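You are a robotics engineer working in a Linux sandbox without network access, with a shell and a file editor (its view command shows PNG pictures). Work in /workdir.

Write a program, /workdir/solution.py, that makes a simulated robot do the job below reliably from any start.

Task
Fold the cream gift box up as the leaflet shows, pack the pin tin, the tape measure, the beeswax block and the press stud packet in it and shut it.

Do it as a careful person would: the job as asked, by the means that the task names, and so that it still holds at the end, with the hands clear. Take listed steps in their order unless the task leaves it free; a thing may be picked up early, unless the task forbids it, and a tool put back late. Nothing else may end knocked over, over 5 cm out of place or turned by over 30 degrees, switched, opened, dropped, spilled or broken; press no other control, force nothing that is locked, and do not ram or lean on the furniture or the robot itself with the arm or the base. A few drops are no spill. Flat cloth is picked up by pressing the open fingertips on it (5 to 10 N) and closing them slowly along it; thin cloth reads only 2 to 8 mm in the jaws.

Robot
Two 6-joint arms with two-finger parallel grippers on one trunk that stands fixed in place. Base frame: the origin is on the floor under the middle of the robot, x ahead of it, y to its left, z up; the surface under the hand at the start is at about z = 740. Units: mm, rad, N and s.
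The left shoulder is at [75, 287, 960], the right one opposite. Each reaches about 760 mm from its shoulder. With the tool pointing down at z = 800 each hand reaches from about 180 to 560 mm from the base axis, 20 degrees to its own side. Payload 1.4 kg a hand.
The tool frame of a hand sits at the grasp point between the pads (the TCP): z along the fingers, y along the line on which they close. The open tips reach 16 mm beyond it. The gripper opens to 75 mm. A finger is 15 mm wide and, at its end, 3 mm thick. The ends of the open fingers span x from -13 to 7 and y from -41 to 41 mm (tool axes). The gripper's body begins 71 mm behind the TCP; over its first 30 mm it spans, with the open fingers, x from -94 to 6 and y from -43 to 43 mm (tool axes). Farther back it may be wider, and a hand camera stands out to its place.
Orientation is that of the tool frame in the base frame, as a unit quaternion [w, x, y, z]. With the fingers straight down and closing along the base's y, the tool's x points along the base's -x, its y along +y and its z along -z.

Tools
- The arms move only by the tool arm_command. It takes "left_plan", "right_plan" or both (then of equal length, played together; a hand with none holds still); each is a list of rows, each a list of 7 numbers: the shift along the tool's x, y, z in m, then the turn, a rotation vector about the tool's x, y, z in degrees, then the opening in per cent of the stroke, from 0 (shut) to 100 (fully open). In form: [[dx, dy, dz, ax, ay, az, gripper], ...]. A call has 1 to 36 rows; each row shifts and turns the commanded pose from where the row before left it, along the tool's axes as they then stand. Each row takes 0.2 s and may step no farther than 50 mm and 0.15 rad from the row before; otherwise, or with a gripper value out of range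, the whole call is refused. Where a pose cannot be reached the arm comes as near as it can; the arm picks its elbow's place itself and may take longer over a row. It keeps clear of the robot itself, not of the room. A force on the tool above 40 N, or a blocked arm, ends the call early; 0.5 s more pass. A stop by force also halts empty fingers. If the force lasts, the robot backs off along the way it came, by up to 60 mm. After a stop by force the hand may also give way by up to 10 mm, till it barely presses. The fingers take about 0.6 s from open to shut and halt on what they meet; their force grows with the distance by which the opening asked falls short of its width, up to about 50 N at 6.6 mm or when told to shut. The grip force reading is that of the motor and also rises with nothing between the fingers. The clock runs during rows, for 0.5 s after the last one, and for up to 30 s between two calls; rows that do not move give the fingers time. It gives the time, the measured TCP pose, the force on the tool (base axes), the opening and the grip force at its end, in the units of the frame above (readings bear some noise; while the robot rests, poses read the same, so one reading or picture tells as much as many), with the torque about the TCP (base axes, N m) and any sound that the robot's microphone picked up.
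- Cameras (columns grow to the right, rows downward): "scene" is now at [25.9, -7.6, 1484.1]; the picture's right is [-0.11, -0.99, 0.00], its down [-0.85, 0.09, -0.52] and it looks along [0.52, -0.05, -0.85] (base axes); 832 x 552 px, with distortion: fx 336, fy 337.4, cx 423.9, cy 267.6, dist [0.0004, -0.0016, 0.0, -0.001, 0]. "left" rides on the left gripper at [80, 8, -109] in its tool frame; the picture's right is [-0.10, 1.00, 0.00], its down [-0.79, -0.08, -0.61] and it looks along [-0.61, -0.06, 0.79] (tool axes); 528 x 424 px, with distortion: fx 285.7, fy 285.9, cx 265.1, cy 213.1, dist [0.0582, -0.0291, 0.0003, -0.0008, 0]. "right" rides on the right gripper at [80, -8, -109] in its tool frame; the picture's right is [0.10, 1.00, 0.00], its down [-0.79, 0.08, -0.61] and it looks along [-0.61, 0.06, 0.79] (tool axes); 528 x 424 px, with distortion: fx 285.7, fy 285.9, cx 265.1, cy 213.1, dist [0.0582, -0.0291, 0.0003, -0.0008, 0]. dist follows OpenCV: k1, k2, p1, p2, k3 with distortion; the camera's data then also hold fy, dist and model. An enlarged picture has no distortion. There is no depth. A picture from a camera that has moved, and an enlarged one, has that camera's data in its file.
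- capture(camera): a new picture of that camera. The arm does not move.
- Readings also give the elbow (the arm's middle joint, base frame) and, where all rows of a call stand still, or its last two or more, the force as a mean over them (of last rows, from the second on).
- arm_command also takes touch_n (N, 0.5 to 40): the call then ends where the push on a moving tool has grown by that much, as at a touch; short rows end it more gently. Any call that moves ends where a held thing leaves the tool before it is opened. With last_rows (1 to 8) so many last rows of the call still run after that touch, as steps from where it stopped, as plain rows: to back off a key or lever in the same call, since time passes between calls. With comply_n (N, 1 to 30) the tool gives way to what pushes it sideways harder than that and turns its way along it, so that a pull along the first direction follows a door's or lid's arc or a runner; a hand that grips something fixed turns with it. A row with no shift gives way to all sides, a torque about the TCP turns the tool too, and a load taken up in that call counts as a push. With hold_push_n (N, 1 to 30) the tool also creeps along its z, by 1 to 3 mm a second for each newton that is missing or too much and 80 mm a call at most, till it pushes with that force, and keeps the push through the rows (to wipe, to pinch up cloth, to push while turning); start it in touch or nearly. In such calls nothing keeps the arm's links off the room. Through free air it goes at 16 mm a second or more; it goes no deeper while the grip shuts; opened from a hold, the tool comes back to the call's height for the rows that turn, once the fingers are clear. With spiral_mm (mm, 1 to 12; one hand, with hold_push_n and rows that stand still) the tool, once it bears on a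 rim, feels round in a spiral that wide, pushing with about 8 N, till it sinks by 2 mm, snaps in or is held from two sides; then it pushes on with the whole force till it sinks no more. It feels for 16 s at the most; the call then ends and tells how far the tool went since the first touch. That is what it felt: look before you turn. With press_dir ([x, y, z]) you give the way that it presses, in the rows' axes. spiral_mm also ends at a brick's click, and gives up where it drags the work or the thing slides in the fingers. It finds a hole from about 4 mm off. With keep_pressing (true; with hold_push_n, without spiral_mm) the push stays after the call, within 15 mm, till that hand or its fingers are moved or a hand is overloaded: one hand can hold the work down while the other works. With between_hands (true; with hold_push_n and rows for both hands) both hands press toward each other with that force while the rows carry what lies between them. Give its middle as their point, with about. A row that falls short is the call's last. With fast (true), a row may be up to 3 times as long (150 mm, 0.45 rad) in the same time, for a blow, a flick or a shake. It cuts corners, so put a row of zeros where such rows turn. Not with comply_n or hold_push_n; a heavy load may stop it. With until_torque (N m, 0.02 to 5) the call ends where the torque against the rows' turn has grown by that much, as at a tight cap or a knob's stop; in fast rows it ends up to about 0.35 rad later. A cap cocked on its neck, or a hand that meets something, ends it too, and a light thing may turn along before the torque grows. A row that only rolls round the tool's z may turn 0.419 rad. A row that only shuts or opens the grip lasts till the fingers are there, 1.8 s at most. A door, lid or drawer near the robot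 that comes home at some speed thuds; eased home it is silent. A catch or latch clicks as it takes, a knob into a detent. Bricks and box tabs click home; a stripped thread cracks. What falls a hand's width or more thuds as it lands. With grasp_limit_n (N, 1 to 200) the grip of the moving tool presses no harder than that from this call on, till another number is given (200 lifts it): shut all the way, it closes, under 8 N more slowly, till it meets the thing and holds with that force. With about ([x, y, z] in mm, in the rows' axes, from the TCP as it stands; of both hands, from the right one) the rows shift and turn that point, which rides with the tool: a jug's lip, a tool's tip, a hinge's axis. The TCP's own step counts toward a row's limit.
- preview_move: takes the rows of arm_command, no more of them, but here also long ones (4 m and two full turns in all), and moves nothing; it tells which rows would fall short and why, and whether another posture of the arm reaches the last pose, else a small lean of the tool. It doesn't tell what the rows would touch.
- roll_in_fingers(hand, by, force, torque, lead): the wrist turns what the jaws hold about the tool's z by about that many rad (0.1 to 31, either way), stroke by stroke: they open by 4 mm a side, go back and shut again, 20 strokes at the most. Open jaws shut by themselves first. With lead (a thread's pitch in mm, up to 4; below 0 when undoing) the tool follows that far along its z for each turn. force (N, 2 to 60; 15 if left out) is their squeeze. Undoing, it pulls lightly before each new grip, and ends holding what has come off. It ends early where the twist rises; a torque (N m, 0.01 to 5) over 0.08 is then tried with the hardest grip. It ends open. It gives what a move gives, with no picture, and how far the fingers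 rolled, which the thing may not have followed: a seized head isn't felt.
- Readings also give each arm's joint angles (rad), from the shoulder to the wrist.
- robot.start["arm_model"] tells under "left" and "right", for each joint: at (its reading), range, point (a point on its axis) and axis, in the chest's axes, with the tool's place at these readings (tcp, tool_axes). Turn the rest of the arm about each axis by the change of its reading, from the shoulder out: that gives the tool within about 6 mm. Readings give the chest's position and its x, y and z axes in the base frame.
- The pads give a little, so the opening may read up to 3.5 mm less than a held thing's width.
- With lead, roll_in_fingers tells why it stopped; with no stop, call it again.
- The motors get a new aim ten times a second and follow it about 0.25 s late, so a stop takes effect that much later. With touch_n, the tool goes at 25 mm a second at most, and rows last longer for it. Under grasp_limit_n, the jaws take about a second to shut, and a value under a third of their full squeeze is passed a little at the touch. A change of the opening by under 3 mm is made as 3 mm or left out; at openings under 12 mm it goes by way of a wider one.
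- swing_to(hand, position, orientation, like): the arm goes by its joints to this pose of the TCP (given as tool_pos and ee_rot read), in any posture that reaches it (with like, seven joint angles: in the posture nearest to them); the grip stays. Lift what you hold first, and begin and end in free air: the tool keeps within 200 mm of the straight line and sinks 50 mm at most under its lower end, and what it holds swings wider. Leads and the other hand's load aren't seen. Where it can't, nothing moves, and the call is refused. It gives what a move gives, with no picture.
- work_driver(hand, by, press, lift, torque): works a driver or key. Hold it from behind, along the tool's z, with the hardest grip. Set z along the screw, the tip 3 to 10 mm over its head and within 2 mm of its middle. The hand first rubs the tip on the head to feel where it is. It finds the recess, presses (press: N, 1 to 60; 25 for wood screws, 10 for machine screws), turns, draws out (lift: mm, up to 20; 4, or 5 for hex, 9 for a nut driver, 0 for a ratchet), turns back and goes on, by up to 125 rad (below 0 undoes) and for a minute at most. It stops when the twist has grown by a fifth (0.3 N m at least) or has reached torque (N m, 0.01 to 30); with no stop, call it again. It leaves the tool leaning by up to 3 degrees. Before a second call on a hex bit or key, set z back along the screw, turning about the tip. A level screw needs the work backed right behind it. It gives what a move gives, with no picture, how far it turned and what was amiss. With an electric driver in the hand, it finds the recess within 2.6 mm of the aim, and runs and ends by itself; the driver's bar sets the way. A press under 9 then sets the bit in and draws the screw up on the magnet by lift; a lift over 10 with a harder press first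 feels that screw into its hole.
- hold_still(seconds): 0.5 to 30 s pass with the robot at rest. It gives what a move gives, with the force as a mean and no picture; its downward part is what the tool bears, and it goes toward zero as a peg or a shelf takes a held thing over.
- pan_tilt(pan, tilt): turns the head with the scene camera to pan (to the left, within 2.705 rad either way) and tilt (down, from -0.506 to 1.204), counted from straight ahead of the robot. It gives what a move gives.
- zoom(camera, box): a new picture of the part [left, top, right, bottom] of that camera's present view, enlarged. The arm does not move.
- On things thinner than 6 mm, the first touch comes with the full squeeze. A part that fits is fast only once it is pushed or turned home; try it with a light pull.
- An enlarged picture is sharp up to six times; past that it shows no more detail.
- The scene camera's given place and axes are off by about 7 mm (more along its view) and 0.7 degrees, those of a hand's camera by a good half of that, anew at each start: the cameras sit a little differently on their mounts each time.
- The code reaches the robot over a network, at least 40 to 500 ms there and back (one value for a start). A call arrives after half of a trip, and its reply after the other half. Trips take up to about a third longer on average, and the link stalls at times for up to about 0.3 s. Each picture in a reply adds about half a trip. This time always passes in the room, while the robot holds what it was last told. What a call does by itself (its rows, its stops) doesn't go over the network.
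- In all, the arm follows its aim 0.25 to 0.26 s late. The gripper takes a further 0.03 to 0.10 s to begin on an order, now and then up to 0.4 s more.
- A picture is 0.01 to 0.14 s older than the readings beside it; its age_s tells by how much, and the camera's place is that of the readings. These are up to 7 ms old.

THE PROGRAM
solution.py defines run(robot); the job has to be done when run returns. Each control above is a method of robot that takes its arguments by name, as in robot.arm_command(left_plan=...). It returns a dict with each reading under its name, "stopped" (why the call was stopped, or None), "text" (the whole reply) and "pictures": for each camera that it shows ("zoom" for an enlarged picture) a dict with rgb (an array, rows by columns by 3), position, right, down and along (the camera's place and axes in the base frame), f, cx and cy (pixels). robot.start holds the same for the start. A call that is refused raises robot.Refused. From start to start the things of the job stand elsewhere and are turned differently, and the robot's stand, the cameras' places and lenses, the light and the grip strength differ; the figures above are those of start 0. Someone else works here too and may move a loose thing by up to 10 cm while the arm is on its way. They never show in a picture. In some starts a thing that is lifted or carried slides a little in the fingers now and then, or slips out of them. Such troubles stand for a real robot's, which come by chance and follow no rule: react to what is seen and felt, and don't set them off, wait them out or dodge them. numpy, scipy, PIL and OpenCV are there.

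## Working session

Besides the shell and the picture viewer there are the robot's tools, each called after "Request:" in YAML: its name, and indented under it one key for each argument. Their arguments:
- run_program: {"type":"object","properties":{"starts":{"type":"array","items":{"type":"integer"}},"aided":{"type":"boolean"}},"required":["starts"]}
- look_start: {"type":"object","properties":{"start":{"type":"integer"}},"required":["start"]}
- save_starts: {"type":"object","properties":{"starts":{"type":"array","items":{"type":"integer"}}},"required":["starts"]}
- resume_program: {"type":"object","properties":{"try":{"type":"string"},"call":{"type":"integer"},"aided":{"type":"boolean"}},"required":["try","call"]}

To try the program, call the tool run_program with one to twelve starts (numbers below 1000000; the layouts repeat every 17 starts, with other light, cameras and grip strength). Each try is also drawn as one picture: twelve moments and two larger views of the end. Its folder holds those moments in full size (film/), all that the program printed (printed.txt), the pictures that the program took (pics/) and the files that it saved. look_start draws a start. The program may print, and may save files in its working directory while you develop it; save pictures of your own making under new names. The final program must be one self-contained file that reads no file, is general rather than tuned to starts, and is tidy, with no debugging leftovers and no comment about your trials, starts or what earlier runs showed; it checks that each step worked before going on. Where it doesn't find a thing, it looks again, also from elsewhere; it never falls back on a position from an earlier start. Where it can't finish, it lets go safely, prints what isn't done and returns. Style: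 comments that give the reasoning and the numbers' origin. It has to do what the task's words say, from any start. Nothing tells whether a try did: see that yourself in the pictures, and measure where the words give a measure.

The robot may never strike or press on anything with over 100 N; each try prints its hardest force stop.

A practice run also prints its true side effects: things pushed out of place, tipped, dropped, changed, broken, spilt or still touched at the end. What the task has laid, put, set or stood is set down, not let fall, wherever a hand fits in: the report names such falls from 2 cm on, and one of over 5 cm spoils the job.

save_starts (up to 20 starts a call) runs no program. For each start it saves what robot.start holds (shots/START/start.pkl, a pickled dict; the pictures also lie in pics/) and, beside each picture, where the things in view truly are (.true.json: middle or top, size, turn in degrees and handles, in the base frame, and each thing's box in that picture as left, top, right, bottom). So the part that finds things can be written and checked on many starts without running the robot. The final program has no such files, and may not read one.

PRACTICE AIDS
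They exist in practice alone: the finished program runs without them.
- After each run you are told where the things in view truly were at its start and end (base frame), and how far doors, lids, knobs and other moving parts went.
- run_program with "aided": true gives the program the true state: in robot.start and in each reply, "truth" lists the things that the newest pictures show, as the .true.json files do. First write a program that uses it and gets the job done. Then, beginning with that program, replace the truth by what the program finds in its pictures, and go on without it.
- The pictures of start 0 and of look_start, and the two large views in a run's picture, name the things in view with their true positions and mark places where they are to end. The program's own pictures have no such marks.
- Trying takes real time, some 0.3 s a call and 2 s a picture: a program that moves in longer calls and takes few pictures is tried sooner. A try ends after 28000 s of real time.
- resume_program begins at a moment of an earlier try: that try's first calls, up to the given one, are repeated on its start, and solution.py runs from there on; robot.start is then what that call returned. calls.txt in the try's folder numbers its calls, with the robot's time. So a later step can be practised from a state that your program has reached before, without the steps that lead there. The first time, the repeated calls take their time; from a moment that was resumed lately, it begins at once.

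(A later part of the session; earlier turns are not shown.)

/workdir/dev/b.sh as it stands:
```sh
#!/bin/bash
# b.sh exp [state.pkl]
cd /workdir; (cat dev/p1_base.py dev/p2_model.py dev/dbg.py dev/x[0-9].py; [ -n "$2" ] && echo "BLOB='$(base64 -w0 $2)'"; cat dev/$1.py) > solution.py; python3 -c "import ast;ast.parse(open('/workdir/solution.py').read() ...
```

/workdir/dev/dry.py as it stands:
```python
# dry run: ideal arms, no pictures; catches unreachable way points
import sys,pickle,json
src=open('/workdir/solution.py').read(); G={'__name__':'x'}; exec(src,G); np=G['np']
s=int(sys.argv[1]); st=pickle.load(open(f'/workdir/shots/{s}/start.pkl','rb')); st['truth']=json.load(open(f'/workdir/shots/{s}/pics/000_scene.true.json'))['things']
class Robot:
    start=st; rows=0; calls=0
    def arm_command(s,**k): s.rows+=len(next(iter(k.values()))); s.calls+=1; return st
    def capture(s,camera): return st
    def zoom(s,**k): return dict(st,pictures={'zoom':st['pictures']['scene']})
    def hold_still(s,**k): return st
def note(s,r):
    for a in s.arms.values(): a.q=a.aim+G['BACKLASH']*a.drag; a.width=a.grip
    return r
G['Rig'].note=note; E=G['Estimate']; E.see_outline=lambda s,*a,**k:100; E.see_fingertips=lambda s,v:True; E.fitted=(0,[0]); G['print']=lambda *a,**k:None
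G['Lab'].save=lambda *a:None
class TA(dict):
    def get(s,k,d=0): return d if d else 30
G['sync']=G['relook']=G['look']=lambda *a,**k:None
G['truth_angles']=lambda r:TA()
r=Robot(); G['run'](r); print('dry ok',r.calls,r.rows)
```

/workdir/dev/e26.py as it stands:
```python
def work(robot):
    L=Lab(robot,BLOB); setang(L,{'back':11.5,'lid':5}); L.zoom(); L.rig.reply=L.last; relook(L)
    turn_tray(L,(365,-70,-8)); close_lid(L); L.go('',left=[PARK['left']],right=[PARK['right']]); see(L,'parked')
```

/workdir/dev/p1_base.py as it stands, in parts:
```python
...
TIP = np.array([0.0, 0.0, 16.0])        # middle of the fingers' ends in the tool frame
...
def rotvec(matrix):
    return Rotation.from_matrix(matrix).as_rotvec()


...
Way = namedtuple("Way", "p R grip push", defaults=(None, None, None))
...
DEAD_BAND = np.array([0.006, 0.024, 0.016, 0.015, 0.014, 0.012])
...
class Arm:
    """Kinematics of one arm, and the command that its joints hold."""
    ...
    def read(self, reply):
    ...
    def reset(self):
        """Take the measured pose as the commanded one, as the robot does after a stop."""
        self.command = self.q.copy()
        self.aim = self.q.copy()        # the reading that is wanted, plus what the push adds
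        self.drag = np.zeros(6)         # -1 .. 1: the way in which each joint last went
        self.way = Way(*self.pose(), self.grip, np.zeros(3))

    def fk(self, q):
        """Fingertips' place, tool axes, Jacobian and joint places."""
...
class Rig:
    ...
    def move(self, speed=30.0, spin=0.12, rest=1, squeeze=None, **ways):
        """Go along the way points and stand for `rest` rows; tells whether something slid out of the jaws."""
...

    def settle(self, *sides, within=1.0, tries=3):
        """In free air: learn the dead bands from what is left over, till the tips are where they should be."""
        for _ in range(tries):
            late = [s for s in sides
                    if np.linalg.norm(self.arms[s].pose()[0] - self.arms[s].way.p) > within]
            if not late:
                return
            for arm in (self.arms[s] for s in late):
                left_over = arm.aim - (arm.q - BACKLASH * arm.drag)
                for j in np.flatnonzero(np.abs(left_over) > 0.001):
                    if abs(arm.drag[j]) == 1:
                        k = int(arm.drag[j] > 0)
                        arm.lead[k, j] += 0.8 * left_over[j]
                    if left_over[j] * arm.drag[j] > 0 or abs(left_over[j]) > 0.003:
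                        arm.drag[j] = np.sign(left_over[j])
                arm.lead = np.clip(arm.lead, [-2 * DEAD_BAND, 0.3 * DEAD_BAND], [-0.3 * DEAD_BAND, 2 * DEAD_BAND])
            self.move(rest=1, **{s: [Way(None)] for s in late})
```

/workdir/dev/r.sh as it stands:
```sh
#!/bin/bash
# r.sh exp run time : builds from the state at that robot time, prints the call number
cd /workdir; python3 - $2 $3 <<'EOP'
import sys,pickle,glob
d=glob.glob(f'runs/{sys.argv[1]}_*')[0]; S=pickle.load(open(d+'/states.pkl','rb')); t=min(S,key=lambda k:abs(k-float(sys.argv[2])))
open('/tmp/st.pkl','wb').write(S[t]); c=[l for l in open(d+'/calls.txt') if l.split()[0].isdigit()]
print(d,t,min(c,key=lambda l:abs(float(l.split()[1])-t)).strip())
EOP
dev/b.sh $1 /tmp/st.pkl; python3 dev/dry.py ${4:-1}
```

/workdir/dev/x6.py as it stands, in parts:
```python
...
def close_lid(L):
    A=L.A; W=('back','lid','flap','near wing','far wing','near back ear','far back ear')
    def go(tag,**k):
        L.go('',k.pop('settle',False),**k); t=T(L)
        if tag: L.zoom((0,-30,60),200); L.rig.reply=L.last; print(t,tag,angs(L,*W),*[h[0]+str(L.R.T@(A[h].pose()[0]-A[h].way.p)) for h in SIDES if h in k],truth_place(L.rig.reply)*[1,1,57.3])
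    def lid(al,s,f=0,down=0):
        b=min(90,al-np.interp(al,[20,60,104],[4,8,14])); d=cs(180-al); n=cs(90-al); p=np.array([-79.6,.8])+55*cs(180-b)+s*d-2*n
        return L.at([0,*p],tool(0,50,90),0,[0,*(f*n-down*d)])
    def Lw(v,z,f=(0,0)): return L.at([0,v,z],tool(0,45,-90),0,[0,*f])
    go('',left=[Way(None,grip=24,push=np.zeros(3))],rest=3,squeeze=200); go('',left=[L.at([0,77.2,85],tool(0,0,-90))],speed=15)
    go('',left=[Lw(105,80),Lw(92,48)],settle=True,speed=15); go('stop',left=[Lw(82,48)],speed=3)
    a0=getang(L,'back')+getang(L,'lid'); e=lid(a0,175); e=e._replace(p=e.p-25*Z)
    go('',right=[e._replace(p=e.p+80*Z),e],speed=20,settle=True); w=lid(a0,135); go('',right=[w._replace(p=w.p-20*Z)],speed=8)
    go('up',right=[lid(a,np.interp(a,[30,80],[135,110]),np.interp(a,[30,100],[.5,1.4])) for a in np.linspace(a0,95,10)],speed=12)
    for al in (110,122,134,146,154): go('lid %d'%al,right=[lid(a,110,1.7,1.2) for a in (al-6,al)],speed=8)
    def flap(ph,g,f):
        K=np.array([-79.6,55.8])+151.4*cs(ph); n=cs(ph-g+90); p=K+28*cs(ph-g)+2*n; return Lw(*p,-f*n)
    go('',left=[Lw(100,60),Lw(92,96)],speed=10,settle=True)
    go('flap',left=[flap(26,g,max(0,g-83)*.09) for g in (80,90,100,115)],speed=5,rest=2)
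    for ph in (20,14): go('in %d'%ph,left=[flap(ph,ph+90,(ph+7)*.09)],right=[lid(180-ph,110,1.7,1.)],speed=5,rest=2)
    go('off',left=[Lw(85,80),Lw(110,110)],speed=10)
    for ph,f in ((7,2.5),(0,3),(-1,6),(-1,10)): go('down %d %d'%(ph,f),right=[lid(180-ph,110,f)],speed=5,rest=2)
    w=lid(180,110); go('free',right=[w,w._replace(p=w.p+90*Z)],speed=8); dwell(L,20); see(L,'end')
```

```bash
cd /workdir; python3 - <<'E'
exec(open('dev/t0.py').read())
np.set_printoptions(precision=1,suppress=True,linewidth=200)
a=Arm(pickle.load(open('shots/1/start.pkl','rb')),'left')
for run in ('057','058'):
  S=pickle.load(open(f'runs/{run}_start1/states.pkl','rb'))
  for t,b in S.items():
    d=pickle.loads(b)[2]['left']; tcp=lambda q:a.fk(q)[0]-a.fk(q)[1]@TIP
    real=d['q']+DEAD_BAND*d['drag']
    print(t,'cmd',tcp(d['command']),'q',tcp(d['q']),'real-cmd',tcp(real)-tcp(d['command']),1000*rotvec(a.fk(real)[1]@a.fk(d['command'])[1].T),'lead',d['lead']*1000)
E
grep -h "left_tool_pos\|left_ee" -A0 runs/058_start1/printed.txt
```

```text
1136.7 cmd [335.4  26.1 761.9] q [343.5  24.6 778.4] real-cmd [-0.5 -0.2  4.9] [ 1.4 -6.8  4.6] lead [[ -8.4 -11.5 -15.9 -30.  -28.  -24. ]
 [  5.   40.2   6.9  11.8  23.1  13.9]]
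1143.9 cmd [376.3   9.7 779. ] q [366.9  11.2 779.6] real-cmd [-7.6  0.4  6.2] [ 1.6 27.8 10.7] lead [[ -8.4 -11.5 -11.4 -30.  -28.  -21.6]
 [  4.1  38.5   9.7   4.5  28.    7.7]]
1149.9 cmd [374.6  11.1 826.5] q [372.2   9.4 815.4] real-cmd [ 0.8 -4.   2.2] [ 9.7 39.3  7.3] lead [[ -8.4 -11.5 -11.4 -30.  -28.  -21.6]
 [  4.1  38.5   9.7   4.5  28.    7.7]]
1151.7 cmd [374.   11.5 856.5] q [372.   10.6 840.1] real-cmd [ 0.4 -2.7 -3.1] [18.6 50.2  4.8] lead [[ -8.4 -11.5 -11.4 -30.  -28.  -21.6]
 [  4.1  38.5   9.7   4.5  28.    7.7]]
1153.5 cmd [370.3  14.6 809.3] q [372.6   9.3 821.9] real-cmd [-1.6 -1.8 -1.4] [14.6 45.3  4. ] lead [[ -8.4 -11.5 -11.4 -30.  -28.  -21.6]
 [  4.1  38.5   9.7   4.5  28.    7.7]]
left_tool_pos: [367.1, 10.9, 779.4]
left_ee_rot: [-0.031, 0.053, 0.998, -0.005]
--
left_tool_pos: [366.7, 11.4, 779.5]
left_ee_rot: [-0.034, 0.052, 0.998, -0.005]
```

```bash
cd /workdir; python3 - <<'E'
s=open('dev/p1_base.py').read()
s=s.replace('''        self.command = self.q.copy()
        self.aim =''','''        self.command = self.q.copy()
        self.relax()

    def relax(self):
        """Aim at where the arm stands, so that it bears on nothing."""
        self.aim =''')
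s=s.replace('''    def settle(self,''','''    def let_go(self, side, opening):
        """Take the load off the arm first, so that it does not spring away when the jaws open."""
        self.arms[side].relax()
        self.move(rest=0, **{side: [Way(None)]})
        self.move(rest=3, squeeze=200, **{side: [Way(None, grip=opening)]})

    def settle(self,''')
s=s.replace('''                for j in np.flatnonzero(np.abs(left_over) > 0.001):''','''                if np.any(np.abs(left_over) > 2 * DEAD_BAND + 0.01):
                    # Too much for friction: the robot's command is not where it was thought to be.
                    arm.command = arm.command - left_over
                    continue
                for j in np.flatnonzero(np.abs(left_over) > 0.001):''')
open('dev/p1_base.py','w').write(s)
s=open('dev/x6.py').read()
s=s.replace("go('',left=[Way(None,grip=24,push=np.zeros(3))],rest=3,squeeze=200);","L.rig.let_go('left',24);")
open('dev/x6.py','w').write(s)
E
sed -i 's/turn_tray(L,(365,-70,-8)); //' dev/e26.py; dev/r.sh e26 057 1143.9
```

```text
runs/057_start1 1143.9 464 1143.9 s arm_command
dry ok 24 188
```

Request:
resume_program:
  try: "057_start1"
  call: 464
  aided: true

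```text
start 1: the program ran to its end; ended at 1251 s after 53 calls; force stops 0; side effects: none; picture: runs/059_start1/film.png
truly, at the start (base frame, mm): cream gift box middle [390.0, -72.0, 741.0], turned -171.0 degrees; pin tin middle [363.0, 257.0, 749.0], turned -130.0 degrees; cream gift box inside top [390.0, -73.0, 742.0], turned -171.0 degrees; tape measure middle [277.0, 201.0, 750.0], turned 71.0 degrees; beeswax block middle [636.0, 234.0, 749.0], turned 78.0 degrees; press stud packet middle [453.0, 190.0, 749.0], turned 133.0 degrees; cream gift box right front ear middle [251.0, 14.0, 741.0], turned to -0.0 degrees (shut 90.0, open 0.0); cream gift box right side middle [268.0, -91.0, 741.0], turned to 0.0 degrees (shut 90.0, open 0.0); cream gift box front wall middle [373.0, 34.0, 741.0], turned to -0.0 degrees (shut 90.0, open 0.0); cream gift box inner wall middle [364.0, 93.0, 741.0], turned to -0.0 degrees (shut 90.0, open 0.0); cream gift box wall top middle [368.0, 64.0, 741.0], turned to -0.0 degrees (shut 90.0, open 0.0); cream gift box right back ear middle [285.0, -196.0, 741.0], turned to 0.0 degrees (shut 90.0, open 0.0); cream gift box back wall middle [407.0, -177.0, 741.0], turned to -0.0 degrees (shut 90.0, open 0.0); cream gift box left front ear middle [495.0, 53.0, 741.0], turned to -0.0 degrees (shut 90.0, open 0.0); cream gift box left side middle [512.0, -52.0, 741.0], turned to 0.0 degrees (shut 90.0, open 0.0); cream gift box right lid wing middle [311.0, -301.0, 741.0], turned to 0.0 degrees (shut 90.0, open 0.0)
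truly, at the end (base frame, mm): cream gift box middle [342.0, -153.0, 741.0], turned 170.0 degrees; pin tin middle [363.0, 257.0, 749.0], turned -130.0 degrees; tape measure middle [277.0, 201.0, 750.0], turned 71.0 degrees; beeswax block middle [636.0, 234.0, 749.0], turned 78.0 degrees; press stud packet middle [453.0, 190.0, 749.0], turned 133.0 degrees; cream gift box back wall middle [328.0, -234.0, 768.0], turned to 84.0 degrees (shut 90.0, open 0.0); cream gift box left back ear middle [394.0, -241.0, 768.0], turned to 89.4 degrees (shut 90.0, open 0.0); cream gift box lid middle [338.0, -177.0, 841.0], turned to 59.2 degrees (shut 90.0, open 0.0); cream gift box right back ear middle [263.0, -217.0, 769.0], turned to 89.3 degrees (shut 90.0, open 0.0); cream gift box left lid wing middle [433.0, -178.0, 826.0], turned to 88.2 degrees (shut 90.0, open 0.0); cream gift box right lid wing middle [249.0, -145.0, 826.0], turned to 88.1 degrees (shut 90.0, open 0.0); cream gift box lid flap middle [353.0, -95.0, 893.0], turned to 21.7 degrees (shut 90.0, open 0.0); cream gift box left side middle [437.0, -170.0, 769.0], turned to 90.0 degrees (shut 90.0, open 0.0); cream gift box right side middle [248.0, -136.0, 769.0], turned to 89.2 degrees (shut 90.0, open 0.0); cream gift box wall top middle [356.0, -77.0, 796.0], turned to 88.2 degrees (shut 90.0, open 0.0)
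truly, parts that move: cream gift box right front ear turns from 90 (shut) to 0 (open) degrees: -0 at the start, -0 to 89.6 on the way, 89.6 at the end; cream gift box right side turns from 90 (shut) to 0 (open) degrees: 0 at the start, 0 to 89.2 on the way, 89.2 at the end; cream gift box front wall turns from 90 (shut) to 0 (open) degrees: -0 at the start, -0 to 89.6 on the way, 89.5 at the end; cream gift box inner wall turns from 90 (shut) to 0 (open) degrees: -0 at the start, -0 to 91.7 on the way, 91 at the end; cream gift box wall top turns from 90 (shut) to 0 (open) degrees: -0 at the start, -0 to 88.8 on the way, 88.2 at the end; cream gift box right back ear turns from 90 (shut) to 0 (open) degrees: 0 at the start, 0 to 90 on the way, 89.3 at the end; cream gift box back wall turns from 90 (shut) to 0 (open) degrees: -0 at the start, -0 to 90.5 on the way, 84 at the end; cream gift box left front ear turns from 90 (shut) to 0 (open) degrees: -0 at the start, -0 to -0 on the way, -0 at the end
1160.1 stop 12 5 84 -9 -9 85 88 l[ 1.2  0.8 -1. ] [351. -69.  -8.]
1175.9 up 82 14 84 88 88 -9 -9 r[-0.2  2.3 -0.4] [351. -69.  -8.]
1179.0 lid 110 90 18 84 88 88 -9 -9 r[-1.4 -2.1 -8.1] [351. -69.  -8.]
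1181.6 lid 122 90 31 84 88 88 -9 -9 r[ -3.9  -2.8 -10.2] [351. -69.  -8.]
1184.2 lid 134 90 45 84 88 88 90 -9 r[ -3.9  -2.5 -10.3] [351. -69.  -8.]
1186.9 lid 146 90 58 84 88 88 90 -9 r[ -3.5  -4.5 -11.2] [351. -69.  -8.]
1189.4 lid 154 90 68 84 88 88 -9 -9 r[ -3.7  -5.6 -12.6] [351. -69.  -8.]
1199.8 flap 90 73 87 88 88 -9 -9 l[-2.1 -9.2  5.2] [349. -84.  -8.]
1202.6 in 20 90 72 88 88 88 -9 -9 l[ -0.3 -13.6  19.2] r[-3.3 -7.2 -5. ] [350. -83.  -8.]
1205.5 in 14 90 75 84 88 88 -9 -9 l[  0.8 -15.   32.8] r[-2.3 -6.3  4.7] [351. -79.  -8.]
1208.7 off 90 82 68 88 88 -9 -9 l[-1.8  0.5 -1.8] [348. -80.  -7.]
1211.3 down 7 2 90 86 42 88 88 -9 -9 r[-4.8 -4.7 -7.7] [349. -79.  -7.]
1213.9 down 0 3 90 89 4 88 88 -9 -9 r[-3.4 -0.9  0.6] [349. -79.  -7.]
1216.0 down -1 6 90 89 2 88 88 -9 -9 r[-3.3 -1.3  1.8] [349. -79.  -7.]
1218.3 down -1 10 -9 89 -6 88 88 -9 -9 r[-3.4 -1.5  0.9] [349. -79.  -7.]
1223.1 free 84 60 22 88 88 -9 -9 r[-6.1  2.3  0.4] [349. -78.  -7.]
1244.8 end [(349.0, -78.0, 741.0, -7.0, 0)]{'flap': 21, 'lid': 59, 'rim': 88, 'front': 89, 'inner': 91, 'near wing': 88, 'far wing': 88, 'near': 89, 'far': 90, 'back': 84}
1249.7 parked [(342.0, -153.0, 741.0, -10.0, 0)]{'back': 84, 'far back ear': 89, 'lid': 59, 'near back ear': 89, 'far wing': 88, 'near wing': 88, 'flap': 21, 'far': 90, 'near': 89, 'rim': 88}
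```

```bash
cd /workdir; ls dev; wc -l dev/*.py; ls runs | tail -8
```

```text
a3.py
a4.py
a5.py
a6.py
a7.py
a8.py
b.sh
coll.py
dbg.py
dry.py
e1.py
e10.py
e11.py
e12.py
e13.py
e14.py
e15.py
e16.py
e17.py
e18.py
e19.py
e2.py
e20.py
e21.py
e22.py
e23.py
e24.py
e25.py
e26.py
e27.py
e3.py
e4.py
e5.py
e6.py
e7.py
e8.py
e9.py
geo.py
lib0.py
mont.py
p1_base.py
p2_model.py
r.sh
t0.py
topview.py
vis0.py
x1.py
x2.py
x3.py
x4.py
x5.py
x6.py
    22 dev/a3.py
    11 dev/a4.py
    30 dev/a5.py
    36 dev/a6.py
    22 dev/a7.py
    13 dev/a8.py
    44 dev/coll.py
   112 dev/dbg.py
    20 dev/dry.py
    27 dev/e1.py
     6 dev/e10.py
    38 dev/e11.py
     8 dev/e12.py
    19 dev/e13.py
    10 dev/e14.py
    11 dev/e15.py
    23 dev/e16.py
    11 dev/e17.py
     4 dev/e18.py
    16 dev/e19.py
    20 dev/e2.py
    13 dev/e20.py
    14 dev/e21.py
    13 dev/e22.py
    13 dev/e23.py
    14 dev/e24.py
     9 dev/e25.py
     3 dev/e26.py
     7 dev/e27.py
    22 dev/e3.py
    20 dev/e4.py
    25 dev/e5.py
    39 dev/e6.py
    40 dev/e7.py
    18 dev/e8.py
    19 dev/e9.py
    14 dev/geo.py
    98 dev/lib0.py
    13 dev/mont.py
   256 dev/p1_base.py
   275 dev/p2_model.py
    43 dev/t0.py
    26 dev/topview.py
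    43 dev/vis0.py
    83 dev/x1.py
    47 dev/x2.py
    61 dev/x3.py
    41 dev/x4.py
    74 dev/x5.py
    24 dev/x6.py
  1870 total
052_start1
053_start1
054_start1
055_start1
056_start1
057_start1
058_start1
059_start1
```

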